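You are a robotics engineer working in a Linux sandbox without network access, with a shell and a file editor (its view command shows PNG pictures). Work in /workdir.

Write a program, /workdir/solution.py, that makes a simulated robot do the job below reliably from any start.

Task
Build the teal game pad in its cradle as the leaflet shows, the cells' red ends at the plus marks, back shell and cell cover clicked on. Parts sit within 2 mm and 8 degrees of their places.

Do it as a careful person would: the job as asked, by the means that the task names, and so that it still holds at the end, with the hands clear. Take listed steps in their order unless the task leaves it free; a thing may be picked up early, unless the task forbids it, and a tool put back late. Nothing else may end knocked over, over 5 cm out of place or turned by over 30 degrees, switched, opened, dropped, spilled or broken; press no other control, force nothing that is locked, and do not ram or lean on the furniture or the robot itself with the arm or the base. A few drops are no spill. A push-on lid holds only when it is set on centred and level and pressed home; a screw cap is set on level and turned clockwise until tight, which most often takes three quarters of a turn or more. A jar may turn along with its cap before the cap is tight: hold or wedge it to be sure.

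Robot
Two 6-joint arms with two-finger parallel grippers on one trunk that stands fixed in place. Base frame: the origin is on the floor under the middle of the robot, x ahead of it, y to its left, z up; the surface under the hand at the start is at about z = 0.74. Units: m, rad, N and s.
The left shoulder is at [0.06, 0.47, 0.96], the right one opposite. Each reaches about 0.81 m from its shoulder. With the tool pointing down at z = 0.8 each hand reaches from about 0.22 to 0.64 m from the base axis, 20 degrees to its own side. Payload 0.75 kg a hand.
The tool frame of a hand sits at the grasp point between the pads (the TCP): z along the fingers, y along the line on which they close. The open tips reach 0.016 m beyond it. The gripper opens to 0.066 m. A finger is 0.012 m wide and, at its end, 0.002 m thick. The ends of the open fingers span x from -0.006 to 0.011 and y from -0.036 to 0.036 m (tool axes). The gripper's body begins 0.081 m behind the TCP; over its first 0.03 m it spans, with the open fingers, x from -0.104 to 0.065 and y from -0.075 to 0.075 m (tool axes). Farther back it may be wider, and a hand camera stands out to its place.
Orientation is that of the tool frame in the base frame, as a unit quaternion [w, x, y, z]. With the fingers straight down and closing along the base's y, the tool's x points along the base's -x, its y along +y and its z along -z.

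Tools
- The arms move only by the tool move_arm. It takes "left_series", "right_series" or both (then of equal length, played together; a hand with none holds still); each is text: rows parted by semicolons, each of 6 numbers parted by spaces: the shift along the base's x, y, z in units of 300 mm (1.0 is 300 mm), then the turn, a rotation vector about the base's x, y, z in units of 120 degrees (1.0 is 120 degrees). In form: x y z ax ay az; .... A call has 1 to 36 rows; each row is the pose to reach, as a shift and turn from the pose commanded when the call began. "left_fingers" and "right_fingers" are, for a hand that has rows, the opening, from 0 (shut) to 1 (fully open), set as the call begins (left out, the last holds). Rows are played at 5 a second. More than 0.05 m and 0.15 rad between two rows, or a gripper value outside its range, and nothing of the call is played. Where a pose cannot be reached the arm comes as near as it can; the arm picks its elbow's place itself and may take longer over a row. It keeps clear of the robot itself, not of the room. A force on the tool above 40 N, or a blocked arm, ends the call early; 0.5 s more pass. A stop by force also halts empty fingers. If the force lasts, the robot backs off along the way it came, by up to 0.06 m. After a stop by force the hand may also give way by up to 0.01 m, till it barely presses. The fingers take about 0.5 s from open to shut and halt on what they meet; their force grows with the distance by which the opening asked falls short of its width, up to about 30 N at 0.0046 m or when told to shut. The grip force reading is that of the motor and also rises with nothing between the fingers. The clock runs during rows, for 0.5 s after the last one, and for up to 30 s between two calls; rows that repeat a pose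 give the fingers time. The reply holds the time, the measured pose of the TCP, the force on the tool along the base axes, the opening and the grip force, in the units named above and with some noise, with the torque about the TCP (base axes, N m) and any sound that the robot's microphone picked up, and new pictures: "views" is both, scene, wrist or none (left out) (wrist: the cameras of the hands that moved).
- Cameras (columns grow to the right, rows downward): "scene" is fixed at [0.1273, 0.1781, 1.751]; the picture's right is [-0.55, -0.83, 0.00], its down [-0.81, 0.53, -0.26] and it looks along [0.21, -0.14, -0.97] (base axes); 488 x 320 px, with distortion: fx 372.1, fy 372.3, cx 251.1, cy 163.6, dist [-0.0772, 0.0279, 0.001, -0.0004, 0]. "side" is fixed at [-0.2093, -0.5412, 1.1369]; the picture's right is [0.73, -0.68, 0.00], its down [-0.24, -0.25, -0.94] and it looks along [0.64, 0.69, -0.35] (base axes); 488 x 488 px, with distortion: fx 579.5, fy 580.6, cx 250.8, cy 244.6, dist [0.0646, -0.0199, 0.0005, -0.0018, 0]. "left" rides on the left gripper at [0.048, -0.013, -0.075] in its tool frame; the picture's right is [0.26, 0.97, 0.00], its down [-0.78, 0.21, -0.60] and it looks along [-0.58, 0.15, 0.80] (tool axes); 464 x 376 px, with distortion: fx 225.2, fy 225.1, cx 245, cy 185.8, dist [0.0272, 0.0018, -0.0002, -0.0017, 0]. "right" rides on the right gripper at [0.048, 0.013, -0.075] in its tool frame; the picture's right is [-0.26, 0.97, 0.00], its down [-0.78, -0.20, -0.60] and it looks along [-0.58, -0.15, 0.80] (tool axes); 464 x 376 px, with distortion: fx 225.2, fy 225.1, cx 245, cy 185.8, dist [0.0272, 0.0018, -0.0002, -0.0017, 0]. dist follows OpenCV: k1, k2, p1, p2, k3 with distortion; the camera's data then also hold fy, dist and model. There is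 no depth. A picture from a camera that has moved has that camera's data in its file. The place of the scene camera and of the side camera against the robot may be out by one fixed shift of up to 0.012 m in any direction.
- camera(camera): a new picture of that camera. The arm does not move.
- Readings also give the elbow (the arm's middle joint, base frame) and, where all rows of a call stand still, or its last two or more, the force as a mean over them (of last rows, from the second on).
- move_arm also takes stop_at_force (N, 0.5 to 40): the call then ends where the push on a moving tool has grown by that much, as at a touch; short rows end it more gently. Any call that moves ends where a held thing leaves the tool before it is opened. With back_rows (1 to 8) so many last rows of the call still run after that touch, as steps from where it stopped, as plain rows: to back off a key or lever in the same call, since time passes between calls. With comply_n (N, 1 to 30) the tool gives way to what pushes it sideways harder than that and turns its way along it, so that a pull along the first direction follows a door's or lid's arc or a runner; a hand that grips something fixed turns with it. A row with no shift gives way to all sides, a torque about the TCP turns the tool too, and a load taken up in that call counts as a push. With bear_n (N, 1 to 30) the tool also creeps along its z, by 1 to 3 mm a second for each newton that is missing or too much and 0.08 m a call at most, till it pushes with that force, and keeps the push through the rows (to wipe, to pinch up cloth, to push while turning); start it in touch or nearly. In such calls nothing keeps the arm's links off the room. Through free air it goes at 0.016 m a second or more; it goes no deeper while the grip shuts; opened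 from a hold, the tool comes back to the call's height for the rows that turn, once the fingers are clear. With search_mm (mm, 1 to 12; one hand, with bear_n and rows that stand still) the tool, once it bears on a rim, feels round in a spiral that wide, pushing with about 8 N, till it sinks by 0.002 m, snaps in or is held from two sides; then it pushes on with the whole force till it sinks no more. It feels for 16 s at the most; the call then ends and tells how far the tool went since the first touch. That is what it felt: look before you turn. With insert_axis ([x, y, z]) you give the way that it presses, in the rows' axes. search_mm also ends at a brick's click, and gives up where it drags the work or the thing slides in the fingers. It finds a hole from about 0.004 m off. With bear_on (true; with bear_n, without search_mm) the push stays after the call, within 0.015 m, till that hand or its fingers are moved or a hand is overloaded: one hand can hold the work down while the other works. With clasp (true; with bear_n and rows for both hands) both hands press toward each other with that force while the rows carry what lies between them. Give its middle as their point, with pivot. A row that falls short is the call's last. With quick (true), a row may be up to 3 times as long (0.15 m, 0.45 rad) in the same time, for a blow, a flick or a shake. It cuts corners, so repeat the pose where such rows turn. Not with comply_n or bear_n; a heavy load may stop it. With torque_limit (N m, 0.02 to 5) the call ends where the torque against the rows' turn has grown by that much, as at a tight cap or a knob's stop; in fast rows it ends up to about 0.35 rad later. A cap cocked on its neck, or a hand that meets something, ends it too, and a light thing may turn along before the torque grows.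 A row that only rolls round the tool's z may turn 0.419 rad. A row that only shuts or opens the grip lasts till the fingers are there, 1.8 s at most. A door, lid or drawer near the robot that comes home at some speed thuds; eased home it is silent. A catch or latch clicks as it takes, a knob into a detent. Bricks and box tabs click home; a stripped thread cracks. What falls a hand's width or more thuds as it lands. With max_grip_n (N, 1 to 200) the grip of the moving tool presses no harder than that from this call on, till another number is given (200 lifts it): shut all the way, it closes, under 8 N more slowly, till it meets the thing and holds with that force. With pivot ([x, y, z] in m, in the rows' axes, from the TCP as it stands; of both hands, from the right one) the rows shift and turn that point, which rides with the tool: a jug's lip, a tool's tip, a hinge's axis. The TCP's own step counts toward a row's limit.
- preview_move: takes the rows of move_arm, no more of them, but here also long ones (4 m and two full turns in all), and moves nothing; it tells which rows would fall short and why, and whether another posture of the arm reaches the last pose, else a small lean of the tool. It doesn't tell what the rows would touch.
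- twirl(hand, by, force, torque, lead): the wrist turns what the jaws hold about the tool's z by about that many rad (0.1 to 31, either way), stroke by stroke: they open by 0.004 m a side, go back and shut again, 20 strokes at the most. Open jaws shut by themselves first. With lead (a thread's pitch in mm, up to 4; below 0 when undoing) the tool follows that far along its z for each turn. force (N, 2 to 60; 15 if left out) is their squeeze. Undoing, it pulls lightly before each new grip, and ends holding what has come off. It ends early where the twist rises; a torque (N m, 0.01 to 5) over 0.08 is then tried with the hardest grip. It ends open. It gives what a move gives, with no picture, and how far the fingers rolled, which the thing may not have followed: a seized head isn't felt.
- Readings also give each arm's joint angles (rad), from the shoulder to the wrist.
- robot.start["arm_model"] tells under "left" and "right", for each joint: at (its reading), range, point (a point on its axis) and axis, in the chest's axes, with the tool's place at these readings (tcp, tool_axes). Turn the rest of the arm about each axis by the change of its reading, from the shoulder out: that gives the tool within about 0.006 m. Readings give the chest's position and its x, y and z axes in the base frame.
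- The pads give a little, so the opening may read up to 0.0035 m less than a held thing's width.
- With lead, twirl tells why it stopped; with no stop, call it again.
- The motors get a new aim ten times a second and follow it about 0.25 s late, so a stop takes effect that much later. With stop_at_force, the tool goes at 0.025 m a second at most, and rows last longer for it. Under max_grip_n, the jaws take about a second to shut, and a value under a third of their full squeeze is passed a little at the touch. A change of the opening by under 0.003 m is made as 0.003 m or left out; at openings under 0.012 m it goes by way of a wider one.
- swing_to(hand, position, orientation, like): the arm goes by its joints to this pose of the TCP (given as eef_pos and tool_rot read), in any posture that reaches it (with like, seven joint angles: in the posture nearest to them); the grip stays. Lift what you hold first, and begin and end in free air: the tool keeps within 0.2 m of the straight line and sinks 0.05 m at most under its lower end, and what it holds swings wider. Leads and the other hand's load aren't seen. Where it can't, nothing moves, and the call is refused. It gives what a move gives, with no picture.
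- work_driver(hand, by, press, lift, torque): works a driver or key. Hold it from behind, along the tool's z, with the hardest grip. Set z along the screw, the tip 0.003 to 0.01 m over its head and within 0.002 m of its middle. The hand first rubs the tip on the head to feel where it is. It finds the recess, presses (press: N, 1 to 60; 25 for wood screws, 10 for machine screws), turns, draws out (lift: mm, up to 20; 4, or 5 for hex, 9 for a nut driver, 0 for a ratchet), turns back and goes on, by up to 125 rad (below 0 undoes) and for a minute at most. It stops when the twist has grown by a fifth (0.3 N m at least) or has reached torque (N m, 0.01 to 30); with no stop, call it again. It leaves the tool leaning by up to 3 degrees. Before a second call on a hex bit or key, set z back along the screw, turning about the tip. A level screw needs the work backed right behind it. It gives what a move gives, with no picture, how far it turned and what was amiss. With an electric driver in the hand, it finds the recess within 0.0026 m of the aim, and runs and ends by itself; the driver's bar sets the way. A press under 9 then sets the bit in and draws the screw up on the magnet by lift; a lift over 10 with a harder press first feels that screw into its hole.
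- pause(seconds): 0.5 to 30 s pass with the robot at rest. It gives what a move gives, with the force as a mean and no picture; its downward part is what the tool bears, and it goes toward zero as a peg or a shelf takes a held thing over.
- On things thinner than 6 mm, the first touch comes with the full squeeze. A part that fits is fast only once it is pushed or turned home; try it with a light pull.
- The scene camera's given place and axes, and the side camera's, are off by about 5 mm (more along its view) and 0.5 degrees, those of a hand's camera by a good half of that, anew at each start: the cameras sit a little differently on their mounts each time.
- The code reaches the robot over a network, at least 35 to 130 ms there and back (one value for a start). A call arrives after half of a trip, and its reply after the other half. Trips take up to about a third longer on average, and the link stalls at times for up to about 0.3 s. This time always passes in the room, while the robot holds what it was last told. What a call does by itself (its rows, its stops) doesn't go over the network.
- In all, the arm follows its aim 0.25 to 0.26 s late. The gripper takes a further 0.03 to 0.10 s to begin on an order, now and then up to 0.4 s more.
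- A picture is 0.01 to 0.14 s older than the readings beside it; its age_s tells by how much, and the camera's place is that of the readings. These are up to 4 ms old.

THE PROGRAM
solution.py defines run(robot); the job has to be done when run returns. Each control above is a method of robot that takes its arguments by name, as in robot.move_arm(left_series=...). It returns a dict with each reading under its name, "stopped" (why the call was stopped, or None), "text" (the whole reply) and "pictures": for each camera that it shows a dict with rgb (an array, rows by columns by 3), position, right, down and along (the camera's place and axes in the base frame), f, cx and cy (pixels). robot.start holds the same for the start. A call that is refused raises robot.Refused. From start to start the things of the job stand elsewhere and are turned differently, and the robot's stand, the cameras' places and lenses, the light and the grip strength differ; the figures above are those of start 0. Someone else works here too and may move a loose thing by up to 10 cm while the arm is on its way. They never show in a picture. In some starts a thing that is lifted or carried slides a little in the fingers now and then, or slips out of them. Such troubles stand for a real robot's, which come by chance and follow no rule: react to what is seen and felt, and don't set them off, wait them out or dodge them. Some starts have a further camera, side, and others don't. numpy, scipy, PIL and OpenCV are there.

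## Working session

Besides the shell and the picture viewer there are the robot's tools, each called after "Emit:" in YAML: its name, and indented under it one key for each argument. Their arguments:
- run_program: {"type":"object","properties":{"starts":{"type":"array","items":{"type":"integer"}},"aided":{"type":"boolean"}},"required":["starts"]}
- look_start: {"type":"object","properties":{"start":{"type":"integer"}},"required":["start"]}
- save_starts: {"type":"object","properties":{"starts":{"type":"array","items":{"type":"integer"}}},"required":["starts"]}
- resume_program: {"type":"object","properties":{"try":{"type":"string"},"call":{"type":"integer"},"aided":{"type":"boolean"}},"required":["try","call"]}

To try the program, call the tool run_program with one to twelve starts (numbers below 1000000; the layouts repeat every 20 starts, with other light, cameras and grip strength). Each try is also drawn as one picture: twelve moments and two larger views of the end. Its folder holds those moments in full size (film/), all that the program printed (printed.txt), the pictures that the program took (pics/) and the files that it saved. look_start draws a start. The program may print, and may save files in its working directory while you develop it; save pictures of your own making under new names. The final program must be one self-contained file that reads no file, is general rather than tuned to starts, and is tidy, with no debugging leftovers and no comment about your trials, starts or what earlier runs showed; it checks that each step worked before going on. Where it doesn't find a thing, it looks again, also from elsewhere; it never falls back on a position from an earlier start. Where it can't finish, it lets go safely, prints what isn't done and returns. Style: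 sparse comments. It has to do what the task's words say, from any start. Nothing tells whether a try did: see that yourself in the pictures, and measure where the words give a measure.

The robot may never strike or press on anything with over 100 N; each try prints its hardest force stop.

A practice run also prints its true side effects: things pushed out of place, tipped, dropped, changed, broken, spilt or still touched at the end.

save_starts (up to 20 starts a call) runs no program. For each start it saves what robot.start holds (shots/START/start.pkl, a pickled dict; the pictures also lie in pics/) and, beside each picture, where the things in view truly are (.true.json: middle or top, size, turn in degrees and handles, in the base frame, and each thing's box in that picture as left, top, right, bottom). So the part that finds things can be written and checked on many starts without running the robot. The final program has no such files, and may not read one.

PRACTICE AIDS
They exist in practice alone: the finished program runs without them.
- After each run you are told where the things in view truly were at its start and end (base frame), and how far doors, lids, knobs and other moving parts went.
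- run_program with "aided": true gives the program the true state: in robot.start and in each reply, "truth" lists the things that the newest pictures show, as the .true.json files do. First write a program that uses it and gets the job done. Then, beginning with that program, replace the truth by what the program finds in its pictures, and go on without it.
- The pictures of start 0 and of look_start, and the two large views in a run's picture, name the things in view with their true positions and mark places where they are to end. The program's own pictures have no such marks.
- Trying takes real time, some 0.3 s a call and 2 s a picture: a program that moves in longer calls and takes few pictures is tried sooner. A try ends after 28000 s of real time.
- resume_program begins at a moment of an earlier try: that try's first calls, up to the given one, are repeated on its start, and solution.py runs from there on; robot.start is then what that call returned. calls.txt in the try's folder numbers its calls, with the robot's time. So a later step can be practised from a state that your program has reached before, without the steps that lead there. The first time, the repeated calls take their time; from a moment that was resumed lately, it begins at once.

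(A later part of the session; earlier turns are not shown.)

```bash
cd /workdir && cat src/a_geometry.py src/b_arm.py
```

```text
"""Builds the teal game pad in its cradle. Lengths are in mm, poses are 4x4 matrices."""
import contextlib
import itertools
from dataclasses import dataclass
from functools import cached_property

import cv2
import numpy as np
from scipy.spatial import ConvexHull, cKDTree
from scipy.spatial.transform import Rotation

X, Y, Z = np.eye(3)
TABLE = 740.0


# ---------------------------------------------------------------- geometry

def unit(v):
    v = np.asarray(v, float)
    return v / np.maximum(np.linalg.norm(v, axis=-1, keepdims=True), 1e-12)


def spin(vector):
    return cv2.Rodrigues(np.asarray(vector, float))[0]


def spin_of(matrix):
    return Rotation.from_matrix(matrix[:3, :3]).as_rotvec()


def pose(at=(0, 0, 0), turn=None):
    T = np.eye(4)
    T[:3, 3] = at
    if turn is not None:
        T[:3, :3] = turn
    return T


def turned(axis, degrees, at=(0, 0, 0)):
    return pose(at, spin(np.asarray(axis, float) * np.radians(degrees)))


def inverse(T):
    return pose(-T[:3, :3].T @ T[:3, 3], T[:3, :3].T)


def carry(T, points):
    return np.asarray(points, float) @ T[:3, :3].T + T[:3, 3]


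def carry_all(poses, points):
    return points @ np.swapaxes(poses[:, :3, :3], 1, 2) + poses[:, None, :3, 3]


def lifted(T, height):
    T = T.copy()
    T[..., 2, 3] += height
    return T


def nudged(T, step):
    """T shifted by step[:3] and turned about its own origin by step[3:], in the outer frame's axes."""
    return pose(T[:3, 3] + step[:3], spin(step[3:]) @ T[:3, :3])


def shifted(T, shift):
    return pose(T[:3, 3] + shift, T[:3, :3])


def difference(A, B):
    """The step that nudges B onto A."""
    return np.r_[A[:3, 3] - B[:3, 3], spin_of(A[:3, :3] @ B[:3, :3].T)]


def angle(a, b):
    return np.degrees(np.arccos(np.clip(unit(a) @ unit(b), -1, 1)))


def levelled(T):
    return turned(Z, heading(T), T[:3, 3])


def heading(T):
    return np.degrees(np.arctan2(T[1, 0], T[0, 0]))


def disc(diameter, x=0.0, y=0.0):
    a = np.linspace(0, 2 * np.pi, max(32, 4 * round(0.7 * diameter)), endpoint=False)
    return np.c_[np.cos(a), np.sin(a)] * diameter / 2 + (x, y)


def rect(length, width, x=0.0, y=0.0, corner=0.0):
    signs = np.array([(1, 1), (-1, 1), (-1, -1), (1, -1)])
    centres = signs * (length / 2 - corner, width / 2 - corner) + (x, y)
    if not corner:
        return centres
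    a = np.radians(np.arange(4)[:, None] * 90 + np.linspace(0, 90, 7))
    return (centres[:, None] + corner * np.stack([np.cos(a), np.sin(a)], -1)).reshape(-1, 2)


def plus(length, width, x=0.0, y=0.0):
    arm = np.array([(length, -width), (length, width), (width, width)]) / 2
    return np.vstack([arm @ spin(Z * k * np.pi / 2)[:2, :2].T for k in range(4)]) + (x, y)


@dataclass
class Prism:
    outline: np.ndarray
    low: float
    high: float
    colour: str
    holes: tuple = ()
    drawn: str = 'all'


class Shape:
    """A rigid thing as a stack of prisms: its solid, its edges and points on its skin."""
    CELL = 0.2

    def __init__(self, *prisms, spacing=1.0):
        self.prisms, self.spacing = prisms, spacing
        flat = np.vstack([p.outline for p in prisms])
        self.levels = np.unique([(p.low, p.high) for p in prisms])
        self.low = np.r_[flat.min(0), self.levels[0]]
        self.high = np.r_[flat.max(0), self.levels[-1]]
        self.middle = (self.low + self.high) / 2
        self.radius = np.linalg.norm(self.high - self.middle)
        self._fill()
        self._trace()

    def _fill(self):
        size = np.ceil((self.high - self.low)[:2] / self.CELL).astype(int) + 5
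        self.grid = np.zeros((len(self.levels) + 1, size[1], size[0]), np.uint8)
        for index, p in enumerate(self.prisms, 1):
            mask = np.zeros(self.grid.shape[1:], np.uint8)
            for ring, value in [(p.outline, 1)] + [(hole, 0) for hole in p.holes]:
                corners = ((ring - self.low[:2]) / self.CELL + 2) * 16
                cv2.fillPoly(mask, [np.round(corners).astype(np.int32)], value, shift=4)
            first, last = np.searchsorted(self.levels, (p.low, p.high)) + 1
            self.grid[first:last, mask > 0] = index

    def inside(self, points):
        """The number of the prism at each point, or 0."""
        cell = (points[..., :2] - self.low[:2]) / self.CELL + 2.5
        column = np.clip(cell[..., 0].astype(int), 0, self.grid.shape[2] - 1)
        row = np.clip(cell[..., 1].astype(int), 0, self.grid.shape[1] - 1)
        return self.grid[np.searchsorted(self.levels, points[..., 2]), row, column]

    def _along(self, a, b):
        n = max(1, round(np.linalg.norm(b - a) / self.spacing))
        return a + (b - a) * ((np.arange(n) + 0.5) / n)[:, None]

    def _trace(self):
        rows = []

        def add(a, b, first, second, smooth):
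            points = self._along(a, b)
            rows.append(np.c_[points, np.tile(np.r_[unit(b - a), first, second, smooth], (len(points), 1))])

        for p in self.prisms:
            for ring in [p.outline] + [hole[::-1] for hole in p.holes] if p.drawn != 'none' else []:
                after = np.roll(ring, -1, 0)
                outward = np.cross(unit(np.c_[after - ring, np.zeros(len(ring))]), Z)
                for a, b, out, before in zip(ring, after, outward, np.roll(outward, 1, 0)):
                    add(np.r_[a, p.high], np.r_[b, p.high], Z, out, False)
                    if p.drawn == 'all':
                        add(np.r_[a, p.low], np.r_[b, p.low], -Z, out, False)
                    if p.drawn == 'all' and p.high - p.low > 1.7:
                        add(np.r_[a, p.low], np.r_[a, p.high], before, out, before @ out > 0.9)
        rows = np.vstack(rows)
        points, first, second, smooth = rows[:, :3], rows[:, 6:9], rows[:, 9:12], rows[:, 12] > 0
        sides = np.stack([a * first + b * second for a in (1, -1) for b in (1, -1)])
        around = self.inside(points + 0.4 * sides)
        filled = (around > 0).sum(0)
        colours = np.array([''] + [p.colour for p in self.prisms])[around]
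        painted = (filled == 2) & np.any([(colours[k] != colours[3]) & (around[k] > 0) for k in range(3)], 0)
        self.kept = np.where(smooth, around[0] == 0, (filled % 2 == 1) | painted)
        free = unit(np.where(smooth[:, None], sides[0], (sides * (around == 0)[..., None]).sum(0)))
        self.all_points = points
        self.points, self.tangents, self.first, self.second, self.smooth, self.free = (
            a[self.kept] for a in (points, rows[:, 3:6], first, second, smooth, free))

    @cached_property
    def skin(self):
        """Points about a millimetre apart on the surface, in mixed order, their normals and the numbers of their prisms."""
        counts = np.ceil((self.high - self.low) / 0.9).astype(int)
        lines = [np.linspace(a + 0.15, b - 0.15, n + 1) for a, b, n in zip(self.low, self.high, counts)]
        lattice = np.stack(np.meshgrid(*lines, indexing='ij'), -1)
        number = self.inside(lattice)
        empty = np.pad(number == 0, 1, constant_values=True)
        sides = [(sign * np.eye(3)[k], np.roll(empty, -sign, k)[1:-1, 1:-1, 1:-1]) for k in range(3) for sign in (1, -1)]
        outer = (number > 0) & np.any([free for _, free in sides], 0)
        order = np.random.default_rng(0).permutation(outer.sum())
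        return lattice[outer][order], unit(sum(np.outer(free[outer], way) for way, free in sides))[order], number[outer][order]

    @cached_property
    def corners(self):
        return np.array([(*xy, z) for p in self.prisms for xy in p.outline for z in (p.low, p.high)])

    @cached_property
    def centroid(self):
        xy = (np.indices(self.grid.shape[:0:-1]).T - 2) * self.CELL + self.low[:2]
        slabs = [(layer > 0, a, b) for layer, a, b in zip(self.grid[1:], self.levels, self.levels[1:])]
        return np.average([(*xy[solid].mean(0), (a + b) / 2) for solid, a, b in slabs], 0,
                          [solid.sum() * (b - a) for solid, a, b in slabs])

    def hides(self, points, eye):
        """Which points the solid hides from the eye, all in the shape's frame."""
        way = unit(eye - points)
        way = np.where(abs(way) < 1e-9, 1e-9, way)
        spans = (np.stack([self.low, self.high])[:, None] - points) / way
        near, far = np.maximum(spans.min(0).max(1), 0), spans.max(0).min(1)
        hidden = np.zeros(len(points), bool)
        k = np.flatnonzero(far > near)
        if len(k):
            steps = int(np.clip((far - near)[k].max() / 0.6, 2, 70))
            t = near[k, None] + (far - near)[k, None] * np.linspace(0, 1, steps) ** 1.3
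            hidden[k] = self.inside(points[k, None] + way[k, None] * t[..., None]).any(1)
        return hidden

    def facing(self, eye):
        """Indices of the edge points that can be seen from the eye."""
        way = eye - self.points
        contour = ((way * self.first).sum(1) > 0) != ((way * self.second).sum(1) > 0)
        k = np.flatnonzero((contour | ~self.smooth) & (abs((unit(way) * self.tangents).sum(1)) < 0.95))
        return k[~self.hides(self.points[k] + 0.45 * self.free[k], eye)]


# ---------------------------------------------------------------- arms

UPPER_ARM, ELBOW_BEND, FOREARM, HAND = np.hypot(300, 60), np.arctan2(60, 300), 300.0, 199.8
LOWEST = np.array([-3.0, -1.5, 0.42, -2.9, 0.2, -3.05])
HIGHEST = np.array([3.0, 1.21, 2.9, 2.9, 2.15, 3.05])
STIFFNESS = np.array([165, 280, 450, 50, 160, 15]) * 1000.0
FULL_GAP = 66.0
SAFE_HEIGHT = 803.0
DRIFT_STEP = np.repeat([3, 0.015], 3)
DOWN = np.diag([-1.0, 1.0, -1.0])


class Setback(Exception):
    """Something went otherwise than planned; the step is tried anew."""


def about(axis, angles):
    return Rotation.from_rotvec(np.multiply.outer(np.ravel(angles), axis)).as_matrix().reshape(np.shape(angles) + (3, 3))


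def aimed(at, yaw=0.0, lean=0.0):
    """A tool pose with the fingers down, leaning away from the camera's side, turned about the vertical."""
    return pose(at, spin(Z * np.radians(yaw)) @ spin(-Y * np.radians(lean)) @ DOWN)


class Arm:
    """One arm: its kinematics with their calibration, and moves that allow for sag and friction."""

    def __init__(self, robot, side):
        self.robot, self.side = robot, side
        self.sign = -1 if side == 'left' else 1
        self.shoulder = np.array([60.0, -470.0 * self.sign, 960.0])
        along = unit([-0.577, -0.1528 * self.sign, 0.8024])
        right = unit(np.cross(along, Z))
        self.nominal_mount = pose((48.2, 12.7 * self.sign, -74.7), np.c_[right, np.cross(along, right), along])
        self.mount = self.nominal_mount.copy()
        self.errors = np.zeros(6)
        self.encoder_bias = np.zeros(6)
        self.drift_doubt = 1.0
        self.home = aimed((270, -330 * self.sign, 960))
        self.mat = np.array([500.0, 0.0])
        self.opening = FULL_GAP
        self.load = self.hold = None
        self.snaps = 0
        self.note(robot.start)
        self.lose_aim()

    def forward(self, q):
        q = np.moveaxis(np.asarray(q, float), -1, 0)
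        base = about(Z, self.sign * q[0])
        forearm = base @ about(Y, q[1] + q[2])
        R = forearm @ about(Z, self.sign * q[3]) @ about(Y, q[4]) @ about(Z, self.sign * q[5])
        T = np.zeros(R.shape[:-2] + (4, 4))
        T[..., :3, :3], T[..., 3, 3] = R, 1
        T[..., :3, 3] = self.shoulder + base @ about(Y, q[1]) @ (60, 0, 300) + FOREARM * forearm[..., 2] + HAND * R[..., 2]
        return T

    def backward(self, T):
        wrist = T[..., :3, 3] - HAND * T[..., :3, 2] - self.shoulder
        yaw = np.arctan2(wrist[..., 1], wrist[..., 0])
        cosine = ((wrist ** 2).sum(-1) - UPPER_ARM ** 2 - FOREARM ** 2) / (2 * UPPER_ARM * FOREARM)
        elbow = np.arccos(np.clip(cosine, -1, 1))
        upper = (np.arctan2(np.hypot(wrist[..., 0], wrist[..., 1]), wrist[..., 2])
                 - np.arctan2(FOREARM * np.sin(elbow), UPPER_ARM + FOREARM * np.cos(elbow)))
        M = np.swapaxes(about(Z, yaw) @ about(Y, upper + elbow), -1, -2) @ T[..., :3, :3]
        return np.stack([self.sign * yaw, upper - ELBOW_BEND, elbow + ELBOW_BEND,
                         self.sign * np.arctan2(M[..., 1, 2], M[..., 0, 2]), np.arccos(np.clip(M[..., 2, 2], -1, 1)),
                         self.sign * np.arctan2(M[..., 2, 1], -M[..., 2, 0])], -1)

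    def tool_at(self, q):
        return self.forward(q + self.errors)

    def joints_for(self, T):
        return self.backward(T) - self.errors

    @property
    def tool(self):
        return self.tool_at(self.q)

    @staticmethod
    def play(q):
        """How far the joints sag behind their aim, and the half width of their friction bands."""
        forearm = np.sin(q[1] + q[2])
        lever = 0.6 * np.sin(q[1] + ELBOW_BEND) + 0.3 * forearm
        return (np.array([0, 7.2 + 26.7 * lever, 10.4 * forearm - 3.7, 0, 1, 0]) / 1000,
                np.array([2.5, 10 + 14.5 * lever, 5.8, 2.5, 2.9, 2.5]) / 1000)

    def note(self, reply):
        self.reply = reply
        self.snaps += 'snap' in str(reply.get('heard'))
        self.gap = 1000 * reply[self.side + '_finger_gap']
        self.force = np.array(reply[self.side + '_force'])
        encoders = np.delete(reply[self.side + '_joint angles'], 2)
        shot = (reply.get('pictures') or {}).get(self.side)
        self.picture = Picture(shot) if shot else None
        if shot:
            self.q = self.backward(self.picture.read @ inverse(self.nominal_mount))
            self.encoder_bias += 0.3 * (self.q - encoders - self.encoder_bias)
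            self.picture.q, self.picture.gap, self.picture.arm = self.q, self.gap, self
            self.picture.pose = self.tool @ self.mount
            mask_fingers(self.picture, self.mount, self.gap)
        else:
            self.q = encoders + self.encoder_bias
        return self.picture

    def swing(self, q):
        """Goes by the joints; this also makes the commanded pose known."""
        T = self.forward(q)
        turn = Rotation.from_matrix(T[:3, :3]).as_quat(scalar_first=True)
        self.note(self.robot.swing_to(hand=self.side, position=list(T[:3, 3] / 1000), orientation=list(turn),
                                      like=list(np.insert(q, 2, 0))))
        self.aim, self.astray, self.drift_doubt = np.array(q), False, 1.0

    def lose_aim(self):
        self.aim, self.astray = self.q - self.play(self.q)[0], True

    def bounded(self, q):
        """Keeps the shoulder off its stop; the tool tilts a little so that its tips stay in place."""
        if q[1] > HIGHEST[1]:
            tip, q, others = carry(self.forward(q), TIP), np.r_[q[0], HIGHEST[1], q[2:]], [0, 2, 4]
            for _ in range(3):
                q[others] += np.clip(np.linalg.solve(self.jacobian(q, TIP)[:3, others], tip - carry(self.forward(q), TIP)), -0.1, 0.1)
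        return q

    def leads(self, path):
        """The aims that bring the joints along the path."""
        sag, band = self.play(self.q)
        lead, before, aims = np.clip(self.aim + sag - self.q, -band, band), self.q, []
        for q in path:
            sag, band = self.play(q)
            lead = np.clip(lead + 10 * (q - before), -band, band)
            aims.append(q - sag + lead)
            before = q
        return aims

    def play_rows(self, aims, opening=None, look=False, **options):
        """Plays joint aims as rows, with more rows between those that lie too far apart."""
        rows, before = [], self.aim
        for aim in map(self.bounded, aims):
            for n in itertools.count(1):
                steps = before + np.outer(np.arange(n + 1) / n, aim - before)
                poses = self.forward(steps)
                if all((np.linalg.norm(difference(B, A).reshape(2, 3), axis=1) < (48, 0.147)).all()
                       for A, B in zip(poses, poses[1:])):
                    break
            rows += zip(steps[1:], poses[1:])
            before = aim
        if opening is not None:
            self.opening = float(np.clip(opening, 0, FULL_GAP))
            options[self.side + '_fingers'] = self.opening / FULL_GAP
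        while rows:
            batch, rows = rows[:36], rows[36:]
            start = self.forward(self.aim)
            scale = np.repeat([300, np.radians(120)], 3)
            options[self.side + '_series'] = ';'.join(
                ' '.join(f'{x:.7f}' for x in difference(T, start) / scale) for _, T in batch)
            self.note(self.robot.move_arm(views='wrist' if look and not rows else 'none', **options))
            self.aim = batch[-1][0]
            if self.reply['stopped'] or any('out of reach' in key for key in self.reply):
                trace('stopped', self.reply['stopped'], [v for k, v in self.reply.items() if 'of reach' in k])  # dev
                self.lose_aim()
                raise Setback(f"the {self.side} arm stopped: {self.reply['stopped'] or 'out of reach'}")

    def follow(self, path, rest=1, free=True, **options):
        """Moves along a path of joint angles; in free air it learns from where the arm ends up."""
        path = [self.bounded(q) for q in path]
        aims, before = self.leads(path), self.tool
        self.play_rows(aims + aims[-1:] * rest, **options)
        record(self, path, free)  # dev
        self.drift_doubt += 0.03 + (0.03 * np.linalg.norm(difference(self.tool, before) * np.repeat([1, 200], 3))) ** 2
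        if free:
            gain = min(self.drift_doubt / (self.drift_doubt + 0.25), 0.8)
            change = np.clip(gain * difference(self.forward(self.q), self.forward(path[-1])), -DRIFT_STEP, DRIFT_STEP)
            self.drift_doubt = 0.25 * gain
            self.aim = self.aim + np.linalg.solve(self.jacobian(self.aim), change)

    def stay(self, rows=1, **options):
        self.play_rows([self.aim] * rows, **options)

    def relax(self):
        """Takes the push off without moving: the aim goes into the joints' friction bands."""
        sag, band = self.play(self.q)
        self.play_rows([self.q - sag + np.clip(self.aim + sag - self.q, -0.3 * band, 0.3 * band)] * 2)

    def jacobian(self, q, point=(0, 0, 0)):
        here = self.forward(q) @ pose(point)
        return np.array([difference(T @ pose(point), here) for T in self.forward(q + 1e-5 * np.eye(6))]).T * 1e5

    def push(self, newtons, **options):
        """Presses straight down with the fingertips, harder and harder, till something snaps."""
        rest, snaps, start = self.aim, self.snaps, self.tool @ pose(TIP)
        by_force = self.jacobian(self.q, TIP)[:3].T / STIFFNESS[:, None]
        outward, correction = unit((start[:3, 3] - self.shoulder) * (1, 1, 0)), 0.0
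        for force in np.arange(7, newtons + 1, 4):
            aim = rest + by_force @ (correction * outward - force * Z)
            self.play_rows([*np.linspace(self.aim, aim, 5)[1:], aim, aim])
            trace('   push', force, correction, difference(self.tool @ pose(TIP), start)[:3] @ np.c_[outward, np.cross(Z, outward), Z], self.force @ np.c_[outward, np.cross(Z, outward), Z])  # dev
            correction += 0.3 * np.sign(self.force @ outward) * max(abs(self.force @ outward) - 4, 0)
            if self.snaps > snaps:
                break
        self.play_rows(np.linspace(self.aim, rest, 4)[1:], **options)

    def line(self, T, step=12.0, start=None):
        """Joints along a straight way to T."""
        start = self.tool if start is None else start
        way = difference(T, start)
        n = int(max(np.linalg.norm(way[:3]) / step, np.linalg.norm(way[3:]) / 0.1)) + 1
        return list(self.joints_for(np.array([nudged(start, way * (k + 1) / n) for k in range(n)])))

    def arc(self, q, start):
        """Joints along the way to q in joint space."""
        way = difference(self.tool_at(q), self.tool_at(start))
        n = int(max(np.linalg.norm(way[:3]) / 36, abs(q - start).max() / 0.125, np.linalg.norm(way[3:]) / 0.125)) + 1
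        return [start + (q - start) * (k + 1) / n for k in range(n)]

    def go(self, T, step=6.0, **options):
        self.follow(self.line(T, step), **options)

    def headroom(self, T):
        """How far the hand and its load would be above the safe height."""
        points = [BODY, on_fingers(finger_section(TIP[2]), FULL_GAP).reshape(-1, 3)]
        if self.load:
            points.append(carry(self.hold, self.load.kind.shape.corners))
        return carry(T, np.vstack(points))[:, 2].min() - SAFE_HEIGHT

    def travel(self, T, **options):
        """Up, across and down to T."""
        if self.astray:
            self.astray = False
            with contextlib.suppress(Setback):
                self.travel(self.home)
            self.astray = True
            self.swing(self.joints_for(self.home))
        up, over = (lifted(U, max(0, -self.headroom(U))) for U in (self.tool, T))
        path = self.line(up, 15)
        for q in self.arc(self.joints_for(over), path[-1]):
            U = self.tool_at(q)
            q[1] += min(0, self.headroom(U)) / np.linalg.norm(U[:2, 3] - self.shoulder[:2])
            path.append(q)
        self.follow(path + self.line(T, 12, over), **options)

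    def holds(self, width):
        return width - 4.5 < self.gap < width + 1.5
```

```bash
cd /workdir && cat src/e_parts.py src/g_planning.py
```

```text
# ---------------------------------------------------------------- parts

ROUND = 24
KEY_HOLES = {'pink': (-57.5, 0), 'orange': (-43, 14.5), 'purple': (-28.5, 0), 'white': (-43, -14.5)}
OUTLINE, HOLLOW = rect(176, 60, corner=16.5), rect(170.8, 54.8, corner=13.9)


@dataclass
class Grip:
    """Two faces to pinch: the point between them, the line across, and how far the tips should pass the point."""
    centre: tuple
    across: np.ndarray
    width: float
    reach: float
    cost: float = 0.0


@dataclass(eq=False)
class Kind:
    """A kind of part; it looks the same after a 1/turns turn about its z."""
    name: str
    shape: Shape
    turns: int = 1
    grips: tuple = ()
    squeeze: float = 30.0
    down: tuple = (0, 0, -1)
    level: float = TABLE

    @property
    def clarity(self):
        """The least support at which a fit counts; glossy black parts show faint edges."""
        return 0.27 if self.shape.prisms[0].colour == 'black' else 0.37

    @cached_property
    def symmetries(self):
        return np.array([turned(Z, 360 * k / self.turns) for k in range(self.turns)])

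    def tumble(self, T):
        """By how many degrees it is turned over from the way in which it usually lies."""
        return angle(T[2, :3] @ self.symmetries[:, :3, :3], -np.array(self.down)).min()

    @cached_property
    def rests(self):
        """The poses in which it lies steady on a level plane through the origin, the usual one first."""
        centre = self.shape.centroid
        faces = ConvexHull(self.shape.corners - centre).equations
        feet = -faces[:, :3] * faces[:, 3:]
        faces = sorted(faces[(feet @ faces[:, :3].T + faces[:, 3]).max(1) < 0.02], key=lambda face: -face[:3] @ self.down)
        found = []
        for *down, depth in faces:
            down = (np.hypot(*down[:2]), 0, down[2]) if self.turns == ROUND else down
            if depth > 1.32 * faces[0][3] and all(angle(S[:3, :3] @ down, -R[2, :3]) > 9 for R in found for S in self.symmetries):
                R = Rotation.align_vectors(-Z, down)[0].as_matrix()
                found.append(pose(-depth * Z - R @ centre, R))
        return found

    @cached_property
    def grasps(self):
        """Tool poses in the part's frame, with their widths and costs."""
        found = []
        for grip, sign in itertools.product(self.grips, (1, -1)):
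            across = sign * grip.across
            fingers = on_fingers(FINGER_SKIN, grip.width + 2.4).reshape(-1, 3)
            for R, back in itertools.product(about(across, np.radians(np.arange(0, 360, 6))), (0, 0.3, 0.6, 0.9)):
                R = np.c_[np.cross(across, R @ -Z), across, R @ -Z]
                G = pose(grip.centre - R @ (TIP - Z * grip.reach * (1 - back)), R)
                tight = [self.shape.inside(carry(G, fingers + Z * room)).any() for room in (0.8, 1.6, 2.4)]
                if not tight[0]:
                    found.append((G, grip.width, grip.cost + 1.5 * back + 2 * back ** 2 + 1.3 * sum(tight)))
        return [np.array(column) for column in zip(*found)]


def front_shell():
    holes = [disc(12.4, *at) for at in KEY_HOLES.values()] + [plus(28.6, 10.3, 43)]
    holes += [rect(11.7, 7.7, x, -10) for x in (-12, 12)]
    wall = np.vstack([[(-57.1, 30)], np.roll(OUTLINE, -7, 0), [(57.1, 30), (57.1, 27.4)],
                      np.roll(HOLLOW, -7, 0)[::-1], [(-57.1, 27.4)]])
    prisms = [Prism(OUTLINE, -2.4, 0, 'teal', holes), Prism(OUTLINE, 0, 1.8, 'teal', [HOLLOW]),
              Prism(wall, 1.8, 10.5, 'teal'), Prism(rect(69.8, 2.6, 0, 28.7), 1.8, 10.5, 'teal'),
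              Prism(rect(6, 6, -43), 0, 11.3, 'teal'), Prism(rect(6, 6, 0, -10), 0, 11.3, 'teal')]
    for side in (-1, 1):
        prisms += [Prism(disc(19, 74.5 * side), 0, 6.6, 'teal', [disc(14.4, 74.5 * side)]),
                   Prism(disc(7.6, 16 * side, 19.5), 0, 12.9, 'teal'), Prism(disc(3.6, 16 * side, 19.5), 12.9, 18.9, 'teal')]
    return Kind('front shell', Shape(*prisms, spacing=1.5))


def round_key(colour):
    shape = Shape(Prism(disc(11.1), 0, 6, colour), Prism(disc(15.1), 6, 7.1, colour), Prism(disc(10.9), 7.1, 14.5, colour))
    return Kind(colour + ' key', shape, ROUND, (Grip((0, 0, 12), Y, 10.9, 3), Grip((0, 0, 2.4), Y, 11.1, 2.4, 1)))


def contact_pad(name, outline, dots, turns, grips):
    prisms = [Prism(disc(4.9, *at), 2.9, 3.9, 'black') for at in dots]
    return Kind(name, Shape(Prism(outline, 0, 3.9, 'pad', [rect(6.6, 6.6)]), *prisms), turns, grips, 10, level=TABLE + 14)


def circuit_board():
    prisms = [Prism(rect(126, 48, corner=3.5), 0, 1.6, 'green', [disc(4.8, x, 19.5) for x in (-16, 16)]),
              Prism(rect(56.2, 37.6, 0, -3.25), 1.6, 3.7, 'holder'),
              Prism(rect(14.4, 14.4, -46.1), 1.6, 2.6, 'black'), Prism(rect(15.6, 17.8, 52.1), 1.6, 4.2, 'steel')]
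    for side in (-1, 1):
        prisms += [Prism(rect(2.4, 37.6, 26.9 * side, -3.25), 1.6, 12.85, 'holder'),
                   Prism(plus(9.5, 2.6, 35.1, 8.8 * side - 3.25), 0.6, 1.6, 'holder')]
        prisms += [Prism(rect(5.9, 2.4, 18 * side, 17.6 * k - 3.25), 3.7, 10.5, 'holder') for k in (-1, 0, 1)]
    grips = [Grip((0, y, 9), X, 56.2, 4, cost) for y, cost in ((-3.25, 0.3), (-11, 1.5), (3, 0), (9, 0.3))]
    grips += [Grip((x, -3.25, 8.5), Y, 37.6, 4, 3) for x in (-22.5, 22.5)]
    return Kind('board', Shape(*prisms, spacing=1.5), 1, grips)


FRONT = front_shell()
CRADLE = Kind('cradle', Shape(Prism(rect(200, 84), -14.5, -10, 'wood'), *[
    Prism(rect(24, 70, x), -10, 2, 'wood') for x in (-80, 80)], spacing=4))
KEYS = {colour: round_key(colour) for colour in KEY_HOLES}
MENU = Kind('menu key', Shape(Prism(rect(10.8, 6.7), 0, 5.2, 'grey'), Prism(rect(14.1, 10.05), 5.2, 6.4, 'grey'),
                              Prism(rect(11.3, 7.35), 6.4, 13.5, 'grey')), 2,
            (Grip((0, 0, 11.2), Y, 7.35, 3), Grip((0, 0, 11.2), X, 11.3, 3), Grip((0, 0, 2), Y, 6.7, 2, 1), Grip((0, 0, 2), X, 10.8, 2, 1)))
CROSS = Kind('cross key', Shape(Prism(plus(27.2, 9), 0, 7.4, 'black'), Prism(disc(34.1), 7.4, 8.6, 'black'),
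                                Prism(disc(25.6), 8.6, 16, 'black'), Prism(rect(5.95, 5.95), 16, 18.8, 'black')), 4,
             [Grip((0, 0, 13.6), spin(Z * a) @ Y, 25.6, 3) for a in np.arange(6) * np.pi / 12] + [Grip((0, 0, 3), Y, 27.2, 3, 1)])
MOTOR = Kind('motor', Shape(Prism(disc(13.6), 0, 17, 'steel'), Prism(disc(3), 17, 18.3, 'steel', drawn='none'),
                            Prism(disc(12.5), 18.3, 23.9, 'brass')), ROUND, (Grip((0, 0, 16), Y, 13.6, 4), Grip((0, 0, 8), Y, 13.6, 4, 1)))
SHOULDER = Kind('shoulder key', Shape(Prism(rect(31.7, 6.9, 0, 3.1), 0, 14.2, 'black'), Prism(rect(21.4, 3.7, 0, -2.2), 1.8, 8.2, 'black'),
                                      Prism(rect(26.6, 1.7, 0, -4.9), 1.8, 8.2, 'black')), 1,
                (*(Grip((0, y, 11), X, 31.7, 3.5, y - 3.3) for y in (3.3, 4.4, 5.5)), Grip((0, 3.1, 12.4), Y, 6.9, 2.6, 3.5)))
SQUARE = contact_pad('square pad', rect(42, 42, corner=10.4), [(14.5, 0), (0, 14.5), (-14.5, 0), (0, -14.5)], 4,
                     (Grip((0, 0, 2.2), Y, 42, 2.4),))
NARROW = contact_pad('narrow pad', rect(38, 15.1, corner=4.4), [(12, 0), (-12, 0)], 2,
                     (Grip((0, 0, 2.2), Y, 15.1, 3), Grip((0, 0, 2.2), X, 38, 3, 1)))
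BOARD = circuit_board()
CELL = Kind('cell', Shape(Prism(disc(14.15), -24.3, 15, 'yellow'), Prism(disc(14.15), 15, 24.3, 'red'),
                          Prism(disc(5), 24.3, 25.3, 'steel', drawn='none')), ROUND,
            [Grip((0, 0, z), Y, 14.15, 3, abs(z) / 8) for z in (0, -5, 5)], down=(1, 0, 0))
BACK = Kind('back shell', Shape(Prism(OUTLINE, 0, 21.6, 'teal', [HOLLOW]),
                                Prism(OUTLINE, 21.6, 24, 'teal', [rect(57.6, 43.6)], 'top'), spacing=1.5), 2,
            [Grip((x, 0, 19), Y, 60, 6, abs(x) / 20) for x in (0, -20, 20)] + [Grip((58.4, y, 22), X, 59.2, 5, 3) for y in (0, -8, 8)],
            20, level=TABLE + 1.5)
COVER = Kind('cover', Shape(Prism(rect(56.6, 42.6), 0, 2.2, 'black', drawn='none'),
                            Prism(rect(63, 49, corner=4.6), 2.2, 9.3, 'black'), spacing=1.5), 2,
             [Grip((x, 0, 7), Y, 49, 3, abs(x) / 8) for x in (0, -10, 10)], 20)


@dataclass(eq=False)
class Step:
    """A part's seat in the front shell's frame, how far it slides in, and whether it is loose, tight or snaps.

    It is steered by its base, goes in corner first by the tilt, and may be let go as far above the seat as the slack says."""
    kind: Kind
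    seat: np.ndarray
    stroke: float
    fit: str = 'loose'
    base: Kind = FRONT
    slack: float = 0.0
    tilt: float = 0.0

    def goals(self, shell):
        tilts = [turned(Y, tilt) for tilt in {self.tilt, -self.tilt}]
        return lifted(np.vstack([shell @ self.seat @ self.kind.symmetries @ tilt for tilt in tilts]), self.slack)

    def nearest_seat(self, local):
        return min(self.seat @ self.kind.symmetries, key=lambda seat: np.linalg.norm(difference(seat, local)[3:]))


STEPS = [*(Step(KEYS[colour], pose((*at, -6)), 6, slack=0.7) for colour, at in KEY_HOLES.items()),
         *(Step(MENU, pose((x, -10, -5.2)), 5.2) for x in (-12, 12)), Step(CROSS, pose((43, 0, -7.4)), 7.4),
         *(Step(MOTOR, pose((x, 0, 0)), 6.6, 'tight') for x in (-74.5, 74.5)),
         *(Step(SHOULDER, pose((x, 30.9, 0)), 11.6, slack=2.5, tilt=4) for x in (-46, 46)),
         Step(SQUARE, pose((-43, 0, 8.5)), 4.5), Step(SQUARE, pose((43, 0, 8.5)), 3), Step(NARROW, pose((0, -10, 8.5)), 4.5),
         Step(BOARD, pose((0, 0, 12.9)), 6),
         *(Step(CELL, turned(Y, 90, (-0.5, y, 23.7)), 8, 'snap', BOARD) for y in (5.55, -12.05)),
         Step(BACK, pose((0, 0, 10.5)), 3, 'snap'), Step(COVER, pose((0, 0, 32.3)), 2.2, 'snap', BACK)]


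@dataclass(eq=False)
class Thing:
    kind: Kind
    pose: np.ndarray
    step: Step = None
    local: np.ndarray = None
    sure: bool = True

    @property
    def middle(self):
        return carry(self.pose, self.kind.shape.middle)


# ---------------------------------------------------------------- planning

MAT = np.array([390.0, 640.0])
TRUNK = 176.0
FALLEN = 35
CHANCE = np.random.default_rng(0)
PICK_STROKE, RELEASE_STROKE = 11.0, 3.5
HAND_CORNERS = np.vstack([BODY[ConvexHull(BODY).vertices], on_fingers(finger_section(TIP[2]), FULL_GAP)[:, 1::2].reshape(-1, 3)])
VIEW_TURNS = np.array([aimed((0, 0, 0), yaw, lean) @ turned(X, side) for yaw, lean, side in itertools.product(
    range(0, 360, 20), range(-30, 61, 6), range(-24, 25, 12))])


class Relief:
    """The heights of the known things round a spot, a cell to the millimetre."""
    HALF = 230
    MARGINS = ((0, 0.2, 12), (1, 0.5, 2.5), (2, 0.8, 1.2), (3, 1.1, 0.6), (5, 1.4, 0.3))

    def __init__(self, things, spot):
        self.origin = spot[:2] - self.HALF
        self.heights = np.full((2 * self.HALF,) * 2, TABLE, np.float32)
        for thing in things:
            points = carry(thing.pose, thing.kind.shape.skin[0])
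            np.maximum.at(self.heights, self.cells(points), points[:, 2].astype(np.float32))
        self.widened = {}

    def cells(self, points):
        at = np.clip(points[..., :2] - self.origin, 0, 2 * self.HALF - 1).astype(int)
        return at[..., 0], at[..., 1]

    def above(self, points, radius):
        """How far the points lie above the highest thing within the radius."""
        if radius not in self.widened:
            form = cv2.MORPH_ELLIPSE if radius < 8 else cv2.MORPH_RECT
            self.widened[radius] = cv2.dilate(self.heights, cv2.getStructuringElement(form, (2 * radius + 1,) * 2))
        return points[..., 2] - self.widened[radius][self.cells(points)]

    def crowding(self, tools, widths, stroke):
        """A cost for each tool pose that grows as the hand comes near things."""
        cost = np.zeros(len(tools))
        for width in np.unique(widths):
            same = widths == width
            hand = np.vstack([on_fingers(FINGER_SKIN, min(gap, FULL_GAP)).reshape(-1, 3) for gap in (width, width + stroke)])
            points = carry_all(tools[same], hand)
            for radius, margin, price in self.MARGINS:
                cost[same] += price * np.clip(margin - self.above(points, radius).min(1), 0, 3 if radius == 0 else 1)
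        room = self.above(carry_all(tools, BODY), 16).min(1)
        return cost + np.where(room < 6, np.inf, 6 * np.exp(-np.maximum(room, 0) / 10))

    def stroke(self, tool, width):
        """How far the fingers have room to open."""
        return min((11, 9, 7, 5.5, 4), key=lambda stroke: self.crowding(tool[None], np.array([width]), stroke)[0] + 25 / stroke)


def strain(arm, tools):
    """A cost for each tool pose that grows toward the limits of the arm, the trunk and the leaflets behind the mat."""
    q = arm.joints_for(tools)
    spare = np.minimum(q - LOWEST, HIGHEST - q)
    cost = (np.array([2, 2.5, 4, 2, 3, 4]) * np.exp(-np.maximum(spare, -0.03) / (0.1, 0.06, 0.12, 0.2, 0.12, 0.12))).sum(-1)
    x, y, z = np.moveaxis(carry_all(tools, HAND_CORNERS), -1, 0)
    behind = x - (arm.mat[0] + MAT[0] / 2) - 0.5 * (z - TABLE) + 30 * (abs(y - arm.mat[1]) > MAT[1] / 2 + 90)
    cost += np.clip(behind.max(1) / 15 + 1, 0, 2.5) ** 2
    barred = (x < TRUNK) | (np.hypot(x - arm.shoulder[0], y - arm.shoulder[1]) < 165)
    barred |= (abs(y - arm.mat[1]) > MAT[1] / 2 + 40) & (z < TABLE + 45) & (HAND_CORNERS[:, 2] < 0)
    return np.where((spare < (0.05, -0.03, 0.01, 0.1, 0.05, 0.1)).any(-1) | barred.any(1), np.inf, cost)


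def grasp_costs(arm, kind, poses, relief, stroke):
    """The cost of each grasp of the part in each of the poses, and the tool's poses for them."""
    grasps, widths, _ = kind.grasps
    tools = poses[:, None] @ grasps
    cost = np.full(tools.shape[:2], np.inf)
    lean = np.degrees(np.arccos(np.clip(-tools[..., 2, 2], -1, 1)))
    k = np.nonzero((lean < 56) & (abs(tools[..., 2, 1]) < 0.6))
    if len(k[0]):
        sight = np.degrees(np.arccos(-tools[k][:, 2, :3] @ unit(TIP - arm.mount[:3, 3])))
        tilt = np.degrees(np.arcsin(tools[k][:, 2, 1]))
        cost[k] = (lean[k] / 28) ** 2 + (np.maximum(sight - 22, 0) / 26) ** 2 + (tilt / 15) ** 2
        cost[k] += np.maximum(strain(arm, tools[k]), strain(arm, lifted(tools[k], 65)))
    k = np.nonzero(cost < 25)
    if len(k[0]):
        cost[k] += relief.crowding(tools[k], widths[k[1]], stroke)
    return np.where(cost < 25, cost, np.inf), tools


def cheapest(cost, tools):
    """For each arm and grasp the least cost over the poses, and the tool's pose for it."""
    arms, grasps = np.indices(cost[:, 0].shape)
    best = arms, cost.argmin(1), grasps
    return cost[best], tools[best]


@dataclass
class Transfer:
    """One grasp that takes a thing from where it lies to its seat or to a spot on the mat."""
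    cost: float
    arm: Arm
    thing: Thing
    number: int
    pick: np.ndarray
    put: np.ndarray
    seats: bool

    def __post_init__(self):
        self.grasp, self.width, _ = (column[self.number] for column in self.thing.kind.grasps)


def leaning_on(rest, shape, tilts):
    """The rest, tilted by each of the angles about either level axis and set on the plane, with a cost for each."""
    poses = [(turned(axis, tilt) @ rest, (tilt / 9) ** 2) for tilt in tilts for axis in (X, Y)[:1 + bool(tilt)]]
    return [lifted(T, -carry(T, shape.corners)[:, 2].min()) for T, _ in poses], np.array([cost for _, cost in poses])


def plan_transfer(arms, things, thing, goals, spots, detour, whim=0.0):
    """The best first leg toward one of the goals: straight there, or to a free spot from which the thing is taken anew.

    A thing that has fallen over is stood up in one or more legs, and may be let go with a tilt."""
    kind, others = thing.kind, [other for other in things if other is not thing]

    def costs(poses, relief, stroke):
        return [np.array(column) for column in zip(*(grasp_costs(arm, kind, poses, relief, stroke) for arm in arms))]

    here, own = Relief(others, thing.middle), kind.grasps[2] + whim * CHANCE.random(len(kind.grasps[2]))
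    for stroke in (PICK_STROKE, PICK_STROKE / 2):
        first, picks = cheapest(*costs(thing.pose @ kind.symmetries, here, stroke))
        if (own + first).min() < 12:
            break
    last, puts = cheapest(*costs(goals, Relief(others, goals[0, :3, 3]), RELEASE_STROKE))
    onward, seats = own + 1.5 * last, np.ones(last.shape, bool)
    fallen = kind.tumble(thing.pose) > FALLEN
    yaws = np.array([turned(Z, yaw) for yaw in range(0, 360, 30 if fallen else 15)])
    rests = sorted((rest for rest in kind.rests if kind.tumble(rest) < 135), key=kind.tumble) if fallen else kind.rests[:1]
    for rest in rests:
        if (first + onward).min() <= max(onward.min() + (own + first).min() + detour, 45 * (rest is not kind.rests[0])) < np.inf:
            break
        tilted, wobble = leaning_on(rest, kind.shape, (0, -10, 10, -20, 20) if fallen else (0,))
        for spot, before in itertools.product(spots()[:3 if fallen else 5], [onward]):
            poses = np.vstack([pose((*spot, TABLE)) @ yaws @ T for T in tilted])
            cost, tools = costs(poses, Relief(others, poses[0, :3, 3]), PICK_STROKE)
            later = (cost[:, :len(yaws)] + before[:, None]).min((0, 2))
            total, tools = cheapest(detour + 0.5 * own + 0.6 * cost + np.add.outer(wobble, later).reshape(-1, 1), tools)
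            better = total < onward
            onward, puts[better], seats[better] = np.minimum(total, onward), tools[better], False
    best = np.unravel_index((first + onward).argmin(), first.shape)
    return Transfer((first + onward)[best], arms[best[0]], thing, best[1], picks[best], puts[best], seats[best])


def viewpoint(arm, target, distance, ray, yaw=None):
    """A pose from which the hand's camera sees the target, about along the ray: (cost, pose)."""
    tools = VIEW_TURNS.copy()
    rays = tools[:, :3, :3] @ unit([-0.4, -0.1 * arm.sign, 0.92])
    tools[:, :3, 3] = target - distance * rays - tools[:, :3, :3] @ arm.mount[:3, 3]
    low = np.maximum(SAFE_HEIGHT - carry_all(tools, HAND_CORNERS)[..., 2].min(1), 0)
    tools[:, :3, 3] -= rays * (low / np.maximum(-rays[:, 2], 0.3))[:, None]
    cost = strain(arm, tools) + (angle(rays, ray) / 16) ** 2 + low / 60
    if yaw is None:
        cost += 0.3 * abs(arm.joints_for(tools) - arm.q).max(1)
    else:
        cost += (angle(tools[:, :3, 1], aimed(target, yaw)[:3, 1]) / 25) ** 2
    return cost.min(), tools[cost.argmin()]
```

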